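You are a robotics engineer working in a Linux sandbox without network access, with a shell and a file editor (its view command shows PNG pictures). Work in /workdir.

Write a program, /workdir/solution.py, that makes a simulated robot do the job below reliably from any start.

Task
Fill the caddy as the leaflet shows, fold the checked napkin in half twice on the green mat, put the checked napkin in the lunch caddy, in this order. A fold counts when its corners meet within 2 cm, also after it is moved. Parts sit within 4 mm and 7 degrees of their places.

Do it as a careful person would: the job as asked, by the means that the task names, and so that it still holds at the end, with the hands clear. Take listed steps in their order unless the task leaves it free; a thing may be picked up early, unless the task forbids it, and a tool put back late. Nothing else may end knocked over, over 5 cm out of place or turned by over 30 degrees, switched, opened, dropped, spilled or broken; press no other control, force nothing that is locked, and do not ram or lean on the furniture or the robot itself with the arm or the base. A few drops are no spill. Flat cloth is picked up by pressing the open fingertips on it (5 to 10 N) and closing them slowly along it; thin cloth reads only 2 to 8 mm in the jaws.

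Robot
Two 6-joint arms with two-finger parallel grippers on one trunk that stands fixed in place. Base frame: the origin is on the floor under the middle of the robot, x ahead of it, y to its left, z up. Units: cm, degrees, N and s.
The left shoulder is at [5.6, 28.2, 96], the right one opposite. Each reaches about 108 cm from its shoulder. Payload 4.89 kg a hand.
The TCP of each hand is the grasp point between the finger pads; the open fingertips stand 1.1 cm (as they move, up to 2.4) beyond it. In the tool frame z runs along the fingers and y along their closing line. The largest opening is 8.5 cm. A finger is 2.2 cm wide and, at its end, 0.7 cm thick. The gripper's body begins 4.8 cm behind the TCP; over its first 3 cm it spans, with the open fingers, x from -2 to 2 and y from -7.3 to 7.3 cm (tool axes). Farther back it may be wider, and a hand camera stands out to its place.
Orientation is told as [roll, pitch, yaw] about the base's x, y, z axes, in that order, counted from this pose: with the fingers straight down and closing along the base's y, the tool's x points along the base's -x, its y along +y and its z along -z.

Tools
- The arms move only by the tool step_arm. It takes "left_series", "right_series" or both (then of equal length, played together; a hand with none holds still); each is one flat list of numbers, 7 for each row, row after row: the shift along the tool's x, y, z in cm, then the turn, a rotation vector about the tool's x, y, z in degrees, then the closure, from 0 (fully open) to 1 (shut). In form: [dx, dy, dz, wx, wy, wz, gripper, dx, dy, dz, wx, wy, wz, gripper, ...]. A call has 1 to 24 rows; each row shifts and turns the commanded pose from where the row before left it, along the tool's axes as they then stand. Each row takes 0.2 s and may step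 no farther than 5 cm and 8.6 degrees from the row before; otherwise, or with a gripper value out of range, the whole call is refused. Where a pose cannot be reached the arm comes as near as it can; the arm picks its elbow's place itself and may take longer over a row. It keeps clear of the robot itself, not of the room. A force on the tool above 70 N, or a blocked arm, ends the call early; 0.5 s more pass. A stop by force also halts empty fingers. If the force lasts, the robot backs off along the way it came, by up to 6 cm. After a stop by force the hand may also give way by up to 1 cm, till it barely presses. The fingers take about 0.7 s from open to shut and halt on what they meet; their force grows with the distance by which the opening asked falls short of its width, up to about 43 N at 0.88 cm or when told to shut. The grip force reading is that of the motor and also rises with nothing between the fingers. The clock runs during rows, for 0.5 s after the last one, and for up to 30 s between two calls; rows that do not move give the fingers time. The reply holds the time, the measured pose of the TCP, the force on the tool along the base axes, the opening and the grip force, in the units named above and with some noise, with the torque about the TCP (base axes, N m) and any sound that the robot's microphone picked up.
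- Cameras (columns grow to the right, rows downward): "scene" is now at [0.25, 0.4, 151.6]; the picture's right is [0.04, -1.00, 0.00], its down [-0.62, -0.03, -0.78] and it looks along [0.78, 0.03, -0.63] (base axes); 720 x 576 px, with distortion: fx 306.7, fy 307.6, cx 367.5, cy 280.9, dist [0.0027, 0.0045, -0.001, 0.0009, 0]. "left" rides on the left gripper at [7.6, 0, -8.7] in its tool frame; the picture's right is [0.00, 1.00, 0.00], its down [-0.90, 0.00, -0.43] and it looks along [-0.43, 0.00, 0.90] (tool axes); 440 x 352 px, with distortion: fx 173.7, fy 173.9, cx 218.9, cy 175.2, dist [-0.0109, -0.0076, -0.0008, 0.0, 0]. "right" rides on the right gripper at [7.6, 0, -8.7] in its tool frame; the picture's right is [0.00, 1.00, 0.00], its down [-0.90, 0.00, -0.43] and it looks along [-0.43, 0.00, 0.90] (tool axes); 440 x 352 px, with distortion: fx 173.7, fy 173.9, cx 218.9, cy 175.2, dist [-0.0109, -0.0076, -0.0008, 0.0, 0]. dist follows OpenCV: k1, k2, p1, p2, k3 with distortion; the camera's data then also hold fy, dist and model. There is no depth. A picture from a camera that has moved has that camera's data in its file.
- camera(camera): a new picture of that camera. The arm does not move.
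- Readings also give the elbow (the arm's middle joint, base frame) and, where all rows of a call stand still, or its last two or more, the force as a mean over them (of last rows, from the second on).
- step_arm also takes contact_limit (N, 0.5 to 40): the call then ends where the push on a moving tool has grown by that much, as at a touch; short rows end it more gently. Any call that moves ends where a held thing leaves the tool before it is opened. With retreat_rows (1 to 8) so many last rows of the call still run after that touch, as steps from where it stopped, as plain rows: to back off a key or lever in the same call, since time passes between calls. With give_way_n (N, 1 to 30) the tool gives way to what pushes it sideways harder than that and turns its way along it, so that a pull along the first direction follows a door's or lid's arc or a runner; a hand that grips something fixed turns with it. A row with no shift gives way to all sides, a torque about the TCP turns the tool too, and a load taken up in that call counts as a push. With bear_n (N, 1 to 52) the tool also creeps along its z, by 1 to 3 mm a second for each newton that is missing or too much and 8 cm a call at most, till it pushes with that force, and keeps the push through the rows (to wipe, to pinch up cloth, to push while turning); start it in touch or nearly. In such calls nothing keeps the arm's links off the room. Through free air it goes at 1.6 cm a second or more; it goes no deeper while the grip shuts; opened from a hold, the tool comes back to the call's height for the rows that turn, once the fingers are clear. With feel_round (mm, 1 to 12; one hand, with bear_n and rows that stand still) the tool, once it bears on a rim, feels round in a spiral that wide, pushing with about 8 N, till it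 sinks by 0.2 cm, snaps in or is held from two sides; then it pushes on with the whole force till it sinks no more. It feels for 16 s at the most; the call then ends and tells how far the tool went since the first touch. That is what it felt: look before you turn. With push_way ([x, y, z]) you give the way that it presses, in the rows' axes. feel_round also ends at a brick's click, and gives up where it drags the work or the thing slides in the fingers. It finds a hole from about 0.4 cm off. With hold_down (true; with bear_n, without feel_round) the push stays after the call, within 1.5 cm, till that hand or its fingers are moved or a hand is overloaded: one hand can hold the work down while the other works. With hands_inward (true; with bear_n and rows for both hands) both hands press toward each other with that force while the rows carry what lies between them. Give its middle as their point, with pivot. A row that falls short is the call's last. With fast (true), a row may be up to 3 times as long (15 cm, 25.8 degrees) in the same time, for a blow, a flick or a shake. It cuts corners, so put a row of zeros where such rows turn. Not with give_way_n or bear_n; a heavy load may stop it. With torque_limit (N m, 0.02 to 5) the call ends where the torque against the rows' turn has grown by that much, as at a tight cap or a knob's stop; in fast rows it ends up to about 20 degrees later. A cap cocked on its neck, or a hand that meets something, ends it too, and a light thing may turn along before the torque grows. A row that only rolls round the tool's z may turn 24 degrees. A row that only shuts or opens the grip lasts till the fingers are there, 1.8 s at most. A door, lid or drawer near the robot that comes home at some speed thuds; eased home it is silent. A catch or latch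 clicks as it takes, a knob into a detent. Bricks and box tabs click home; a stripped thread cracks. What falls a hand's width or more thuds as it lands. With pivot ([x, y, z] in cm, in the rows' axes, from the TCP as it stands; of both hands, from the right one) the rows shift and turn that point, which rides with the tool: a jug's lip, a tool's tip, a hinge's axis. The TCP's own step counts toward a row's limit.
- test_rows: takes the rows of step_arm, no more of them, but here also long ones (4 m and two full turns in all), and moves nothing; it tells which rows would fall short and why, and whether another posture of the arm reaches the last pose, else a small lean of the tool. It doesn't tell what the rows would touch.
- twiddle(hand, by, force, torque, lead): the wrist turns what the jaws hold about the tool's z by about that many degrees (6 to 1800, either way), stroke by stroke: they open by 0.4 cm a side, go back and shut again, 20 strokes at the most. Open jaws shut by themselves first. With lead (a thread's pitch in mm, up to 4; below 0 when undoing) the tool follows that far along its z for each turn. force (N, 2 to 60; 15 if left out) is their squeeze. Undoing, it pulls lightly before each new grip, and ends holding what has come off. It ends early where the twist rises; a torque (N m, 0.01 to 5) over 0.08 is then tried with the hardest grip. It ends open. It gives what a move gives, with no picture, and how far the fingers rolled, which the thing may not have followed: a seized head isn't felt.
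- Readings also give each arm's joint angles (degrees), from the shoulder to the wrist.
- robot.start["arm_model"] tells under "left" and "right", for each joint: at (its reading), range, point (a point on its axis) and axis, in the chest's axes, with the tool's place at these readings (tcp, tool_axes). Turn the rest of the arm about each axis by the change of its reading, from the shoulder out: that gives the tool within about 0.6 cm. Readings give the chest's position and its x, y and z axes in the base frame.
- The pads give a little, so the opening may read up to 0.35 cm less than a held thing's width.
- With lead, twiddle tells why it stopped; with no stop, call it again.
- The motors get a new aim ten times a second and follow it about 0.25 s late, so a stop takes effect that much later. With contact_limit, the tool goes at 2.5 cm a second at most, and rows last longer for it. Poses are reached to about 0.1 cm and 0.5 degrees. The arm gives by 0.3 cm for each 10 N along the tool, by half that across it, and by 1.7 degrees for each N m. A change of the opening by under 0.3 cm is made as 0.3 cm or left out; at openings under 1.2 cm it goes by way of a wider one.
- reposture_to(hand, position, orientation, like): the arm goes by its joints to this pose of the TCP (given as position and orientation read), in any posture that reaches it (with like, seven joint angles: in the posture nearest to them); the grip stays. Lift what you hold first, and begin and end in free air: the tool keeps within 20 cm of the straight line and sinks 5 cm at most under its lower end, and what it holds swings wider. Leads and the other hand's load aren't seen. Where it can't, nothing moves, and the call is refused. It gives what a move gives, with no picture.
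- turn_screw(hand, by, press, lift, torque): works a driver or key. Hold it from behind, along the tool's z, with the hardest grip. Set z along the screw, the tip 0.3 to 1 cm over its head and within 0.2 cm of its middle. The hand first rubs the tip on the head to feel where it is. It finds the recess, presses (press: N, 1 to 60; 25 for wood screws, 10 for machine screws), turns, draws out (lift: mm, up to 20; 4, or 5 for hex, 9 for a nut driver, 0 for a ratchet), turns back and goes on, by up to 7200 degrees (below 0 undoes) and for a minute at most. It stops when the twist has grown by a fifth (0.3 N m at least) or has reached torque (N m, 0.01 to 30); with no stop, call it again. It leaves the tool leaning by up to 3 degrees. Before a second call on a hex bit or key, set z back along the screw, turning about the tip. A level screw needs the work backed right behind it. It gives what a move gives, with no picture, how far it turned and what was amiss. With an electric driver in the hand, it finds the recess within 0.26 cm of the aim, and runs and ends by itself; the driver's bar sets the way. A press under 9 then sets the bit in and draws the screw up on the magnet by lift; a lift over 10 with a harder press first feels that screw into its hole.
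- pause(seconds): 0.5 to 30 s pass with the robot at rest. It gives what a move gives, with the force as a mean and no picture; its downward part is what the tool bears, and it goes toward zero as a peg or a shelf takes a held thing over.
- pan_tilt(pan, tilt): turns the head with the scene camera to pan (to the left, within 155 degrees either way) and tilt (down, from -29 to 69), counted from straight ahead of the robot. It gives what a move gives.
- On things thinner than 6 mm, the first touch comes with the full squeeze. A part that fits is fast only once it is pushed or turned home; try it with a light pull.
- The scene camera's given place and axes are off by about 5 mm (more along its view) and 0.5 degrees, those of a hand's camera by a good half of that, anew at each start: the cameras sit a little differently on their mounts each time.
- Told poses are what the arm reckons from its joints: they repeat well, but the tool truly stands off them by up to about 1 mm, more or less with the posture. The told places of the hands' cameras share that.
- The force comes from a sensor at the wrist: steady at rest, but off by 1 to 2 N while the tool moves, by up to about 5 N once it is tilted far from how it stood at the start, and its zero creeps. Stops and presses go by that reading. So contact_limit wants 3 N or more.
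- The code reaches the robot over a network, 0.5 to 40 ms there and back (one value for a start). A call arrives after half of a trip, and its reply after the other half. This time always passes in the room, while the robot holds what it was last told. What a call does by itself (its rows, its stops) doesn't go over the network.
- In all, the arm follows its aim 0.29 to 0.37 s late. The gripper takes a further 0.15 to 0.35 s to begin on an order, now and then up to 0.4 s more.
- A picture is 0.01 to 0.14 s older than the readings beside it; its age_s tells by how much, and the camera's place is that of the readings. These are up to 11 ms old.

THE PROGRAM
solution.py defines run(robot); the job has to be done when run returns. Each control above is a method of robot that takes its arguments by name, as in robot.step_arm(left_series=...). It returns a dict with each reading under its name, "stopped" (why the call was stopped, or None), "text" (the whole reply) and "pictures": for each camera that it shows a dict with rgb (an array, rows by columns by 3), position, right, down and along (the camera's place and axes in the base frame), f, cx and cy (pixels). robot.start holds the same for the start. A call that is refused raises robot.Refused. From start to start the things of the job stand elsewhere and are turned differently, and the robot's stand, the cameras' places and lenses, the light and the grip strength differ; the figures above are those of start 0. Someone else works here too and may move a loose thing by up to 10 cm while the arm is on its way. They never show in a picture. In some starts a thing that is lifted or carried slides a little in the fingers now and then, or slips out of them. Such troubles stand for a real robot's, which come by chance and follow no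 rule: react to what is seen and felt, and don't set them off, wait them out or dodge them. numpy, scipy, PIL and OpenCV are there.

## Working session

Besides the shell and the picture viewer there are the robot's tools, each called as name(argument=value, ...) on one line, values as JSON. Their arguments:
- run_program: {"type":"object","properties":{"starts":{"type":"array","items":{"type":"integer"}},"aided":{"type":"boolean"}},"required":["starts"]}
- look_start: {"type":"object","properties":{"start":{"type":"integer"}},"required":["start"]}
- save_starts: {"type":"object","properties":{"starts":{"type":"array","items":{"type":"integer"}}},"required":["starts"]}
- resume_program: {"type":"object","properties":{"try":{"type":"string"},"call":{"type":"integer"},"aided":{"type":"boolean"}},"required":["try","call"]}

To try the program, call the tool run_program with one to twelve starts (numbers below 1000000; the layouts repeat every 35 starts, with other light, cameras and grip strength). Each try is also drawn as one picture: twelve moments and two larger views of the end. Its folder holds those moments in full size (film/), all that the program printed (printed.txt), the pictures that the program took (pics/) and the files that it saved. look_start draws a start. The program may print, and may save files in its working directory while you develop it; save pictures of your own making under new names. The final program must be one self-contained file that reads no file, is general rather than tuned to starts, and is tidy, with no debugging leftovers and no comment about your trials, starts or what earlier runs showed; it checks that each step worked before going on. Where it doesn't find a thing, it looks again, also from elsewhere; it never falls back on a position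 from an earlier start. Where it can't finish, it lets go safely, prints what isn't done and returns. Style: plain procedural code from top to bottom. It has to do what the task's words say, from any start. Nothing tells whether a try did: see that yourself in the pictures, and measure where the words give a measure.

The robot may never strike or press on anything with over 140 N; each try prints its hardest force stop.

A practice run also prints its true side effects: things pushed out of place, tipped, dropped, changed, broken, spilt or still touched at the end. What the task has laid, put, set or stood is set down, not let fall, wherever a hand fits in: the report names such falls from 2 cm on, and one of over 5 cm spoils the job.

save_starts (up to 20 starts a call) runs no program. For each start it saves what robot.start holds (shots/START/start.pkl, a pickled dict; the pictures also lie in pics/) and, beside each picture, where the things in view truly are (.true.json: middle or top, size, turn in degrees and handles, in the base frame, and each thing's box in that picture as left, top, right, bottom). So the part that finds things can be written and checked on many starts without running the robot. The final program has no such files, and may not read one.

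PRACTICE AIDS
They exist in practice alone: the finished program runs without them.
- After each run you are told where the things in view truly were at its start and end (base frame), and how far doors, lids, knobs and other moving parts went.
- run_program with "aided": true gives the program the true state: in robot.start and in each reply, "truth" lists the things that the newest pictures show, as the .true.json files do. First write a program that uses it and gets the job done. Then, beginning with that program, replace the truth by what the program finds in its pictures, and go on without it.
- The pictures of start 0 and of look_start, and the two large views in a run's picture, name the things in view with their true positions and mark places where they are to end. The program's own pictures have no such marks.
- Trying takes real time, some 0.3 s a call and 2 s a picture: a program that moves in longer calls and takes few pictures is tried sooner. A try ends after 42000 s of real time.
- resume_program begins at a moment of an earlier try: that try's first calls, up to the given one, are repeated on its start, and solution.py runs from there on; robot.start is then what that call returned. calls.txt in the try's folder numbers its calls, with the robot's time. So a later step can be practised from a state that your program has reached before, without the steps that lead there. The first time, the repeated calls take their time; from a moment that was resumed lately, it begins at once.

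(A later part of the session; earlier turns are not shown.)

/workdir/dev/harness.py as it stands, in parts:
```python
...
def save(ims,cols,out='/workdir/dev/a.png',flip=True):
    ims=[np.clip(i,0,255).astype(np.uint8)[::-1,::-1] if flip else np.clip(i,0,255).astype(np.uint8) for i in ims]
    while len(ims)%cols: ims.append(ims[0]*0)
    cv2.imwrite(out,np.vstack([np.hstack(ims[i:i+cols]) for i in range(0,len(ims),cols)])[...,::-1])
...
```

```bash
cd /workdir; cat src/d_fill.py
```

```text
# ---------------------------------------------------------------- filling the caddy

def part_posts(kind, foot, axis):
    """Upright cylinders (x, y, radius, top) that stand for a part."""
    part, slant = PARTS[kind], np.hypot(*axis[:2])
    inset = 0.6 * part['radius'] * slant
    centres = foot + axis * np.linspace(inset, part['height'] - inset, 2 + int(4 * slant))[:, None]
    return [(x, y, part['radius'], z + part['radius'] * slant) for x, y, z in centres]


def posts_of(bodies):
    """Upright cylinders that stand for the caddy and these parts."""
    length, width = CADDY_HALF - 0.4
    wall = [(x, y, RIM) for x in np.arange(-length, BLOCK_FRONT, 1) for y in (-width, width)]
    wall += [(-length, y, RIM) for y in np.arange(-width, width, 1)]
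    wall += [(BLOCK_FRONT + 0.5, y, BLOCK_TOP) for y in np.arange(-width, width, 1)]
    block = itertools.product(np.linspace(BLOCK_FRONT + 2, length - 1.6, 4), np.linspace(-9.3, 9.3, 7), [BLOCK_TOP])
    posts = [(x, y, 0.5, top) for x, y, top in on_caddy(wall)] + [(x, y, 2, top) for x, y, top in on_caddy(list(block))]
    return np.array(posts + [post for body in bodies for post in part_posts(*body)])


def room_for(body, posts):
    """The least gap, seen from above, between a part and posts."""
    own = np.array(part_posts(*body))[:, None]
    return (np.linalg.norm(own[..., :2] - posts[:, :2], axis=2) - own[..., 2] - posts[:, 2]).min()


def look_from(robot, place, tilt, heading):
    """A picture from the right hand at a place in the caddy's frame."""
    travel(robot, 'right', on_caddy(place), hand_axes(tilt, heading + state['caddy'][2]), WIDE)
    return take(robot)


def find_caddy(robot):
    """Look over the table, from one place after another, till the caddy is found."""
    for y in (-13, -35, 10, 30) * 2:
        state['caddy'] = None
        travel(robot, 'right', [74, y, state['table'] + 30], hand_axes(5))
        pic = take(robot)
        state['caddy'] = spot_caddy(pic)
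        if state['caddy'] is not None and track_caddy(pic, seated_bodies(), (1.5, 1.5, 3)):
            return
    raise GiveUp('the caddy is nowhere to be seen')


def learn_camera(robot):
    """Calibrate the right camera on the caddy's holes; gives the first picture taken, which overlooks the caddy."""
    views = [OVERVIEW, ((6, 0, 20), 18, 0), ((9, -7, 17), 25, -55), ((10, 0, 15), 38, 5), ((8, 6, 17), 25, 70)]
    for _ in range(3):
        find_caddy(robot)
        pics = [look_from(robot, *view) for view in views]
        if calibrate(pics) and all(track_caddy(pic, []) for pic in pics[:2]):
            return pics[0]
    raise GiveUp("the caddy's holes can't be made out")


def look_closely(robot, pics, kind, doubtful):
    """Look for a missing part where it may stand or its colour has newly turned up; gives a list of it, if found."""
    known = known_bodies()
    views = [(pic, free_of(pic, known)) for pic in pics]
    places = [body[1] for body in doubtful if body[0] == kind and not crowded(body, known)][:2]
    for place in places + suspects(views, state['first views'] or [(pics[0], 0 * pics[0]['free'])], kind):
        close = []
        for way in ((-0.5, 0), (-0.1, 0.55), (-0.1, -0.55)):
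            travel(robot, 'right', *viewing_pose('right', place[:2], 26, way), WIDE)
            close.append(take(robot))
        views = views_of(close, place, known)
        worth, body = fit_anyhow(views, kind, place)
        log('CLOSE', kind, place, '->', *((middle_of(*body), body[2]) if body else (place * 0, UP)), float(worth))  #DBG
        if worth > 0.33 and kind == max(lacking(state['loose']), key=lambda some: colour_score(views, some, *body[1:])):
            return [body]
    return []


def survey(robot, overview=None):
    """Find the parts that are still to be seated, from more and more places."""
    state['loose'] = []
    pics = [overview or look_from(robot, *OVERVIEW)]
    if not track_caddy(pics[0], seated_bodies()):
        find_caddy(robot)
        pics = [look_from(robot, *OVERVIEW)]
    rounds = [[((-8, -20, 22), 18, 10), ((-8, 18, 22), 22, 25)],
              [((-16, 24, 20), 15, -10), ((-16, 0, 20), 15, 0), ((-16, -26, 20), 15, 10)],
              [((4, -24, 20), 25, 10), ((4, 22, 20), 35, 20)]]
    for views in rounds:
        pics += [look_from(robot, *view) for view in views]
        doubtful = find_standing(pics)
        for kind in lacking(state['loose']):
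            state['loose'] += look_closely(robot, pics, kind, doubtful)
        if not lacking(state['loose']):
            break
    state['first views'] = state['first views'] or [(pic, free_of(pic, state['loose'])) for pic in pics]
    report_loose()  #DBG


def plan_grasp(index, seat):
    """How much room there is, at best, to pick and to seat a loose part, and the tilt and headings for that."""
    kind, foot, axis = state['loose'][index]
    part, plans = PARTS[kind], [(0.0, None)]
    around_seat = posts_of([body for body in seated_bodies() if np.linalg.norm(body[1][:2] - seat[:2]) > 1])
    around_foot = posts_of(known_bodies(but=index))

    def options(place, tilt, headings, slack, posts):
        grasp, top = place + UP * part['hold'], np.array([*place[:2], state['table'] + part['hold'] + 11.5])
        return [(clearance(grasp, axes, 2 * part['radius'] + slack, posts), heading)
                for heading in headings for axes in [hand_axes(tilt, heading)]
                if min(spare_reach('right', grasp, axes), spare_reach('right', top, axes)) > 0.8]

    for tilt in (20, 26, 32, 38) if axis[2] == 1 else ():
        seat_room, seat_heading = max(options(seat, tilt, range(-50, 66, 5), 0.9, around_seat), default=(-1, 0),
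                                      key=lambda option: min(option[0], 1.2) - 0.002 * abs(option[1] - 10))
        for room, heading in options(foot, tilt, range(-80, 111, 5), 1.8, around_foot):
            worth = min(seat_room, room, 1.2) + 0.2 * min(room, 2) - 0.002 * abs(heading - seat_heading)
            failures = sum(np.linalg.norm(spot - foot) < 1 and abs(way - heading) < 30 for spot, way in state['tried'])
            plans.append(((worth - 0.008 * (tilt - 20) - 0.1) / (1 + failures), (index, tilt, heading, seat_heading)))
    return max(plans, key=lambda plan: plan[0])


def still_there(pic, index, span):
    """Where a loose part stands by this picture, or None if it isn't at its place any more."""
    kind, foot, axis = state['loose'][index]
    views = views_of([pic], foot, known_bodies())
    foot, share = fit_standing(views, kind, foot, span)
    colour = colour_score(views, kind, foot, axis)
    log('there', kind, foot - state['loose'][index][1], share, colour)  #DBG
    return foot if share > 0.6 or share > 0.35 and colour > 0.12 and share + colour > 0.7 else None


def share_in_view(pic, index):
    """How much of a loose part the hand, the caddy and the other parts leave in view."""
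    kind, foot, axis = state['loose'][index]
    points = np.vstack([ring(foot, axis, height, PARTS[kind]['radius'], np.arange(6))
                        for height in np.linspace(0, PARTS[kind]['height'], 5)])
    return pick(views_of([pic], foot, known_bodies())[0][1], project(pic, points)).mean()


def others_moved(pic, index):
    """Whether a part near the one to be picked has left the place where the picture should show it."""
    for other, (kind, foot, axis) in enumerate(state['loose']):
        near = 1 < np.linalg.norm(foot - state['loose'][index][1]) < 18
        if near and np.linalg.norm(foot[:2] - pic['position'][:2]) > 9 and share_in_view(pic, other) > 0.9:
            colour = colour_score(views_of([pic], foot, known_bodies()), kind, foot, axis)
            if colour < 0.15 and still_there(pic, other, 0.3) is None:
                log('OTHER MOVED', kind, foot)  #DBG
                return True
    return False


def holding(kind):
    return reading('right', 'grip_width') > 2 * PARTS[kind]['radius'] - 0.55 and reading('right', 'gripper_force') > 5


def reach_for(robot, index, axes):
    """Bring the open fingers round a loose part, guided by pictures; False if it isn't there."""
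    kind, foot, _ = state['loose'][index]
    pic = take(robot)
    foot = still_there(pic, index, 0.8)
    if foot is None or others_moved(pic, index):
        return False
    for _ in range(2):
        state['loose'][index] = (kind, foot, UP)
        if move(robot, {'right': [(foot + UP * PARTS[kind]['hold'], axes)]}, step=1.0, contact_limit=10):
            return False
        pic = take(robot)
        log('in view', share_in_view(pic, index))  #DBG
        foot = still_there(pic, index, 0.5)
        if foot is None:
            return share_in_view(pic, index) < 0.3
        state['loose'][index] = (kind, foot, UP)
        if np.linalg.norm(foot + UP * PARTS[kind]['hold'] - measured('right')[0]) < 0.35:
            break
    return True


def pick_up(robot, index, axes, stuck=False):
    """Grasp a loose part, by touch if it is stuck in a hole; gives its foot and axis in the tool's frame, or None."""
    kind, foot, _ = state['loose'][index]
    part = PARTS[kind]
    travel(robot, 'right', [*foot[:2], state['table'] + part['hold'] + 10.5], axes, 2 * part['radius'] + 1.8)
    if stuck:
        move(robot, {'right': [(foot + UP * part['hold'], axes)]}, step=0.5, contact_limit=6)
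    elif not reach_for(robot, index, axes):
        return None
    set_jaws(robot, ['right'], [2 * part['radius'] - 0.7])
    log('grip', reading('right', 'grip_width'), reading('right', 'gripper_force'))  #DBG
    if not holding(kind):
        set_jaws(robot, ['right'], [2 * part['radius'] + 1.8])
        return None
    position, axes = measured('right')
    return (axes.T @ (state['loose'].pop(index)[1] - position)) * [1, 0, 1], axes.T @ UP


def lean_of(grasp):
    """How far the fingers lean while they hold upright a part that has this foot and axis in the tool's frame."""
    return np.degrees(np.arctan2(-grasp[1][0], -grasp[1][2]))


def carrying_pose(grasp, foot, heading):
    """The hand's pose that holds a part upright at foot."""
    axes = hand_axes(lean_of(grasp), heading)
    axes = turned(np.cross(axes @ grasp[1], UP), np.degrees(1)) @ axes
    return foot - axes @ grasp[0], axes


def held_pose(grasp):
    position, axes = measured('right')
    return position + axes @ grasp[0], axes @ grasp[1]


def carry(robot, kind, grasp, goal, heading):
    """Lift the held part and bring it over goal by the way that lets it stay lowest; False if it was lost."""
    foot = held_pose(grasp)[0]
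    start = np.array([*foot[:2], bearing(np.cross(measured('right')[1][:, 1], UP))])
    end = np.array([*goal[:2], heading])
    posts, width = posts_of(known_bodies()), state['width']['right'] + 0.7
    bends = on_caddy([(x, y, 0) for x in (-13, -6, 1) for y in (-16, -8, 0, 8, 16)])
    unfound = len(lacking(state['loose'])) > 1
    best, least = (np.inf, None, None), max(goal[2] + 1.5, foot[2], state['table'] + 10.5 * unfound)
    for bend in [(start + end) / 2] + [np.array([x, y, (start[2] + heading) / 2]) for x, y, _ in bends]:
        way = np.vstack([np.linspace(start, bend, 10), np.linspace(bend, end, 10)])
        gaps = np.linalg.norm(way[:, None, :2] - posts[:, :2], axis=2).min(0) - posts[:, 2] - PARTS[kind]['radius']
        height = max(posts[gaps < 1.5, 3].max(initial=0) + 2.6, least)
        toll = 0.04 * np.linalg.norm(np.diff(way[:, :2], axis=0), axis=1).sum()
        while height + toll < best[0]:
            if all(clearance(*carrying_pose(grasp, np.array([x, y, height]), turn), width, posts) > 1
                   for x, y, turn in way):
                best = (height + toll, height, bend)
            height += 0.5
    route = [carrying_pose(grasp, np.array([x, y, best[1]]), turn) for x, y, turn in (start, best[2], end)]
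    log('carry', kind, 'height', best[1] - state['table'], 'bend', best[2])  #DBG
    lost = move(robot, {'right': route[:1]}, step=1.5, rest=0) or move(robot, {'right': route[1:]}, step=2.5, rest=2)
    return not lost and holding(kind)


def lower(robot, grasp, goal, heading, depth):
    """Lower the held part toward goal, the last depth by touch; gives how far short of goal it stopped."""
    over = carrying_pose(grasp, goal + UP * (depth + 0.6), heading)
    move(robot, {'right': [over]}, step=1.5, contact_limit=6)
    if np.linalg.norm(measured('right')[0] - over[0]) < 0.5:
        if np.linalg.norm((measured('right')[0] - over[0])[:2]) > 0.06:
            move(robot, {'right': [over]}, rest=0)
        move(robot, {'right': [carrying_pose(grasp, goal - UP * 0.5, heading)]}, step=0.25, rest=0, contact_limit=5)
    return held_pose(grasp)[0][2] - goal[2]


def release(robot, kind):
    set_jaws(robot, ['right'], [2 * PARTS[kind]['radius'] + 0.9])
    position, axes = measured('right')
    move(robot, {'right': [within_reach('right', [*position[:2], state['table'] + 17], axes)]}, step=2.5, rest=2)


def resting_pose(kind, grasp, spot, heading, upright):
    """The hand's pose that has the held part stand or lie on a spot."""
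    if upright:
        return carrying_pose(grasp, spot, heading)
    axes = hand_axes(lean_of(grasp) - 90 * np.sign(lean_of(grasp)), heading)
    return spot + UP * PARTS[kind]['radius'] - axes @ middle_of(kind, *grasp), axes


def can_rest(kind, grasp, upright):
    """Whether a part held like this can be stood, or laid, without the hand leaning too far or meeting the mat."""
    position, axes = resting_pose(kind, grasp, np.zeros(3), 0, upright)
    lean, spare = (64, 0.5) if upright else (52, -0.5)
    return -axes[2, 2] > np.cos(np.radians(lean)) and position[2] > underside(axes, 2 * PARTS[kind]['radius']) + spare


def plan_rest(kind, grasp):
    """The roomiest pose in which to let go of a held part: upright, or else lying so that it can be stood up next."""
    radius, posts, plans = PARTS[kind]['radius'], posts_of(known_bodies()), [(0.0, None)]
    spots = on_caddy([(x, y, 0) for x in range(-13, 1, 3) for y in (-22, -19, -16, -4, 0, 4, *range(16, 32, 3))])
    spots += UP * resting_height(spots)[:, None]
    ways = [upright for upright in (True, False) if can_rest(kind, grasp, upright)]
    for spot, heading, upright in itertools.product(spots, range(-110, 151, 10), ways):
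        poses = [resting_pose(kind, grasp, spot, heading, upright)]
        if not upright:
            poses.append((spot + UP * (radius + 0.8), hand_axes(-48 * np.sign(lean_of(grasp)), heading)))
        if all(comfortable(*pose, UP * 12) for pose in poses):
            body = (kind, poses[0][0] + poses[0][1] @ grasp[0], poses[0][1] @ grasp[1])
            room = min(room_for(body, posts), *(clearance(*pose, 2 * radius + 1.8, posts) for pose in poses))
            apart = min([6] + [gap_between(body, other) for other in state['loose']])
            if room > 0.3:
                worth = 3 * upright + min(room, 2.5) + 0.1 * apart + 0.3 * resting_height(spot)
                plans.append((worth - 0.002 * abs(heading - 20), poses[0]))
    log('rest', kind, 'ways', ways, 'lean', lean_of(grasp), len(plans), *[(w, p and (p[0], bearing(np.cross(p[1][:, 1], UP)))) for w, p in [max(plans, key=lambda plan: plan[0])]])  #DBG
    return max(plans, key=lambda plan: plan[0])[1]


def set_aside(robot, kind, grasp):
    """Set the held part down on a free place, or where it is if there is none."""
    here, here_axes = measured('right')
    position, axes = plan_rest(kind, grasp) or (None, None)
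    touched = False
    if position is not None:
        high = state['table'] + 17
        heading = np.mean([(bearing(np.cross(some[:, 1], UP)) + 160) % 360 - 160 for some in (here_axes, axes)])
        route = [([*here[:2], high], here_axes), ([*(here + position)[:2] / 2, high], hand_axes(0, heading)),
                 ([*position[:2], high], axes), (position + UP * 7, axes)]
        if not move(robot, {'right': [within_reach('right', *pose) for pose in route]}, step=2.0):
            touched = move(robot, {'right': [(position + UP * 1.2, axes)]}, step=1.0, contact_limit=6)
    if holding(kind) and not touched:
        shift(robot, ['right'], UP * (state['table'] + 1 - measured('right')[0][2]), step=0.25, rest=0, contact_limit=4)
    note(robot, 'set down')  #DBG
    release(robot, kind)


def plan_lift(body, posts):
    """The pose and opening that grasp a fallen part across its axis, at best so that it can be stood up; or None."""
    kind, foot, axis = body
    part, plans = PARTS[kind], [(-np.inf, None)]
    across, floor = 2 * part['radius'], state['table'] + resting_height(middle_of(*body))
    headings = [heading for heading in range(-110, 151, 4) if abs(hand_axes(0, heading)[:, 1] @ axis) < 0.036]
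    headings = headings[::len(headings) // 12 + 1]
    for heading, tilt, roll in itertools.product(headings, range(-45, 46, 5), range(-24, 25, 8)):
        axes = turned(axis, roll) @ hand_axes(tilt, heading)
        upward = unit(UP - axes[:, 1] * axes[2, 1])
        for along, width in itertools.product((0.3, 1.5, -1.2), (across + 1.8, across + 0.9)):
            aim = middle_of(*body) + axis * along
            back = max(floor + 0.25 + max(underside(axes, width), underside(axes, across)) - aim[2], 0) / -axes[2, 2]
            position = aim - back * axes[:, 2]
            grasp = (axes.T @ (foot - position), axes.T @ axis)
            nearest = (grasp[0] + grasp[1] * [[0], [part['height']]])[:, 2].min() - part['radius'] * abs(grasp[1][0])
            if back > tip_depth(across) - 0.5 or nearest < -4.4 or not comfortable(position, axes, upward * 12):
                continue
            room = min(clearance(position + upward * rise, axes, width, posts) for rise in (0, 4))
            stands = can_rest(kind, grasp, True)
            if room > 0.15 and (stands or can_rest(kind, grasp, False)):
                worth = min(room, 0.7) + stands * (0.9 - 0.005 * abs(lean_of(grasp))) + 0.2 * width
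                plans.append((worth - 0.01 * abs(roll) - 0.1 * abs(along) - 0.002 * abs(tilt), (position, axes, width)))
    return max(plans, key=lambda plan: plan[0])[1]


def lift_fallen(robot, index, position, axes, width):
    """Grasp a fallen part and set it down on a free place."""
    kind, foot, axis = state['loose'].pop(index)
    log('LIFT', kind, position, 'heading', bearing(np.cross(axes[:, 1], UP)), 'z', axes[:, 2], 'y', axes[:, 1], width)  #DBG
    travel(robot, 'right', position + 12 * unit(UP - axes[:, 1] * axes[2, 1]), axes, width)
    move(robot, {'right': [(position, axes)]}, step=1.0, contact_limit=8)
    note(robot, 'at it'); peek(robot, 'right')  #DBG
    if np.linalg.norm(measured('right')[0] - position) < 0.6:
        set_jaws(robot, ['right'], [2 * PARTS[kind]['radius'] - 0.7])
    if not holding(kind):
        return release(robot, kind)
    position, axes = measured('right')
    held_axis = unit(axes.T @ axis * [1, 0, 1])
    held_middle = axes.T @ (middle_of(kind, foot, axis) - position) * [1, 0, 1]
    set_aside(robot, kind, (held_middle - held_axis * PARTS[kind]['height'] / 2, held_axis))


def roll_clear(robot, body, posts):
    """Roll a lying part under the shut fingertips to where it can be grasped; False if there is no such place."""
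    kind, foot, axis = body
    top = middle_of(*body) + UP * PARTS[kind]['radius']
    axes = hand_axes(0, (bearing(axis) + 160) % 180 - 70)
    position = tip_pose(top, axes)[0]
    if abs(axis[2]) > 0.2 or clearance(position, axes, 0, posts) < 0 or spare_reach('right', position, axes) < 1:
        return False
    for way in (axes[:, 0], -axes[:, 0]):
        rolled = (kind, foot + 2.2 * way, axis)
        if room_for((kind, foot + way, axis), posts) > 0 and room_for(rolled, posts) > 0 and plan_lift(rolled, posts):
            log('ROLL', kind, way)  #DBG
            travel(robot, 'right', position + UP * 11, axes, 0)
            for start in (position, position + 1.1 * way):
                move(robot, {'right': [(start + UP * 1.0, axes)]}, step=1.0, contact_limit=6)
                shift(robot, ['right'], UP * -1.5, step=0.2, rest=0, contact_limit=3)
                shift(robot, ['right'], 2.2 * way, step=0.25, rest=2, bear_n=4)
                note(robot, 'rolled'); peek(robot, 'right')  #DBG
                shift(robot, ['right'], UP * 1.0, step=0.5)
            return True
    return False


def shift_part(robot, index):
    """Move a loose part to a free place, standing it up if it has fallen; False if it can't be got at."""
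    body, posts = state['loose'][index], posts_of(known_bodies(but=index))
    if body[2][2] < 1:
        plan = plan_lift(body, posts)
        if plan is None:
            return roll_clear(robot, body, posts)
        lift_fallen(robot, index, *plan)
    else:
        plan = plan_grasp(index, on_caddy([-6, 0, FLOOR]))[1]
        grasp = plan and pick_up(robot, index, hand_axes(*plan[1:3]))
        if grasp:
            set_aside(robot, body[0], grasp)
    return plan is not None


def clear_up(robot, wanted):
    """Make one of these loose parts fit to be picked: shift it, or else the nearest part that is in its way."""
    gaps = [min((gap_between(body, other) for other in wanted), default=np.inf) for body in state['loose']]
    for index in np.argsort(gaps):
        if gaps[index] < 5 and shift_part(robot, index):
            break


def insert(robot, grasp, heading, kind, hole, level):
    """Put the held part in its place; True once it has gone all the way down and has been let go."""
    depth = depth_of(level)
    nudges = [(0, 0)] * 3 + [(0.18, 0), (-0.18, 0), (0, 0.15), (0, -0.15), (0.35, 0), (-0.35, 0)]
    arrived = carry(robot, kind, grasp, seat_of(hole, level) + UP * (depth + 1.0), heading)
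    for attempt, nudge in enumerate(nudges if arrived else []):
        pic = take(robot)
        pose = fit_held(pic, kind, *held_pose(grasp))
        if not track_caddy(pic, seated_bodies() + [(kind, *pose)]):
            break
        position, axes = measured('right')
        grasp = (axes.T @ (pose[0] - position), axes.T @ pose[1])
        seat = seat_of(hole, level) + turned(UP, heading) @ [*nudge, 0]
        if spare_reach('right', *carrying_pose(grasp, seat + UP * (depth + 1.5), heading)) < 0.3:
            break
        short = lower(robot, grasp, seat, heading, depth)
        log('lowered', kind, 'short', short, reading('right', 'force'), reading('right', 'grip_width'))  #DBG
        if short < (0.3 if attempt < 3 else 0.4 * depth + 0.1) or not holding(kind):
            release(robot, kind)
            return True
        shift(robot, ['right'], UP * (max(depth - short, 0) + 1.0), step=1.0, rest=2)
    if holding(kind):
        set_aside(robot, kind, grasp)
    return False


def sits_right(robot, kind, hole, level):
    """Whether pictures from two sides show a part at its place in the caddy."""
    pics = [look_from(robot, (*HOLES[hole][:2], 17), 25, heading) for heading in (0, 60)]
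    seat = seat_of(hole, level)
    views = views_of(pics, seat, seated_bodies())
    foot, share = fit_standing(views, kind, seat, 0.2, depth_of(level))
    if lacks_rim(views, kind, foot):
        return False
    height, radius, colour = PARTS[kind]['patches'][-1]
    tops = [ring(seat, UP, height, radius, np.linspace(-0.7, 0.7, 7), pic['position'] - seat) for pic in pics]
    coloured = [pick(pic['colours'][colour], project(pic, top)).mean() for pic, top in zip(pics, tops)]
    log('sits', kind, foot - seat, share, coloured)  #DBG
    return share > 0.45 and np.mean(coloured) > 0.1 and np.linalg.norm(foot - seat) < 0.4


def try_seating(robot, kind, hole, level):
    """Put a part of this kind in its place, first of all one that is left on the block; True if it seems to sit."""
    seat = seat_of(hole, level)
    own = {index: body for index, body in enumerate(state['loose']) if body[0] == kind}
    own = {index: body for index, body in own.items() if resting_height(middle_of(*body)) == BLOCK_TOP} or own
    plan = max([plan_grasp(index, seat) for index in own], key=lambda option: option[0], default=(0, None))[1]
    log('PLAN', kind, plan and (state['loose'][plan[0]][1], plan[1:]))  #DBG
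    if plan is None:
        clear_up(robot, own.values())
        return False
    index, tilt, heading, seat_heading = plan
    state['tried'].append((own[index][1], heading))
    grasp = pick_up(robot, index, hand_axes(tilt, heading), np.linalg.norm(own[index][1] - seat) < 0.5)
    return grasp is not None and insert(robot, grasp, seat_heading, kind, hole, level)


def seat_part(robot, kind, hole, level):
    """Get a part of this kind into its place, looking afresh after each failure; True once it is seen to sit there."""
    state['tried'] = []
    for _ in range(12):
        inserted = try_seating(robot, kind, hole, level)
        if inserted and sits_right(robot, kind, hole, level):
            return True
        robot.pause(seconds=2)  # a part that has dropped must be at rest to be measured
        log('RETRY', kind)  #DBG
        survey(robot)
        seat = seat_of(hole, level)
        elsewhere = [body for body in state['loose']
                     if body[2][2] < 0.85 or np.linalg.norm((middle_of(*body) - seat)[:2]) > 1.5]
        if kind in lacking(elsewhere):
            if sits_right(robot, kind, hole, level):
                state['loose'] = elsewhere
                return True
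            if inserted or len(elsewhere) < len(state['loose']):
                state['loose'] = elsewhere + [(kind, seat + UP * 0.3, UP)]
    return False


def fill_caddy(robot):
    """Seat the parts in the leaflet's order; True if all of them sit."""
    survey(robot, learn_camera(robot))
    while state['seated'] < len(LEAFLET) and seat_part(robot, *LEAFLET[state['seated']]):
        state['seated'] += 1
    return state['seated'] == len(LEAFLET)
```

```bash
cd /workdir; cat > dev/sheet2.py <<'E'
import sys
from PIL import Image, ImageDraw
d=sys.argv[1]; out=sys.argv[2]; names=sys.argv[3:]
W,H=440,352; n=len(names); c=4; r=(n+c-1)//c
im=Image.new('RGB',(W*c,H*r))
for i,k in enumerate(names):
    p=Image.open(f'{d}/pics/{k}_right.png').convert('RGB')
    ImageDraw.Draw(p).text((4,4),k,fill=(255,255,0))
    im.paste(p,((i%c)*W,(i//c)*H))
im.save(out)
E
python3 dev/sheet2.py runs/050_start2028 dev/a.png 191 193 201 203 207 209 211 216 226 242 328 331
python3 dev/sheet2.py runs/050_start2028 dev/b.png 342 344 346 348 355 358 368 370 379 392 394 403; cat src/z_run.py; cat dev/mk.sh; cat dev/xd.py | head -60
```

```text
# ---------------------------------------------------------------- the job

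def let_go(robot):
    """Set down whatever the hands still hold, and raise them clear."""
    for hand in HANDS:
        width = reading(hand, 'grip_width')
        if width > 0.06 and reading(hand, 'gripper_force') > 5:
            shift(robot, [hand], UP * (state['table'] + 3 - measured(hand)[0][2]), step=0.5, rest=0, contact_limit=4)
            set_jaws(robot, [hand], [min(width + 1.5, WIDE)] * 2)
        position, axes = measured(hand)
        if position[2] < state['table'] + 12:
            move(robot, {hand: [within_reach(hand, [*position[:2], state['table'] + 17], axes)]}, step=2.0)


def do_job(robot, undone):
    """Take the steps in their order, and strike each one off the list once it is seen to have worked."""
    move(robot, {'left': [([58, 50, 104], hand_axes())]})
    if not fill_caddy(robot):
        return
    undone.pop(0)
    corners = fold_napkin(robot) if any(find_table_edge(robot, aside) for aside in (5, 12, 8)) else None
    if corners is None:
        return
    undone.pop(0)
    if stow_napkin(robot, corners):
        undone.pop(0)


def run(robot):
    state.update({'reply': robot.start, 'width': {hand: WIDE for hand in HANDS}, 'mount': np.zeros(6), 'table': 74.0,
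                  'mat colour': np.array([120, 145, 105], np.float32), 'caddy': None, 'seated': 0, 'loose': [],
                  'first views': []})
    undone = ['filling the caddy', 'folding the napkin', 'putting the napkin in the caddy']
    try:
        do_job(robot, undone)
    except (robot.Refused, GiveUp) as trouble:
        print(f'Stopped: {trouble}')
    let_go(robot)
    print(f'Not done: {", ".join(undone)}.' if undone else 'Done.')
#!/bin/bash
# mk.sh dev [extra files] | final
cd /workdir
if [ "$1" = final ]; then cat src/[a-z]_*.py | grep -v '#DBG' > solution.py; else shift; cat src/[a-z]_*.py "$@" dev/hooks.py > solution.py; fi
python -m py_compile solution.py && wc -l solution.py


def peek(robot, cam='scene'):
    robot.camera(camera=cam)
def note(robot, tag):
    tips = [(measured(h)[0] + measured(h)[1][:, 2] * tip_depth(max(reading(h, 'grip_width'), 0))).round(1) for h in HANDS]
    log(tag, 'w', [reading(h, 'grip_width') for h in HANDS], tips); peek(robot)
```

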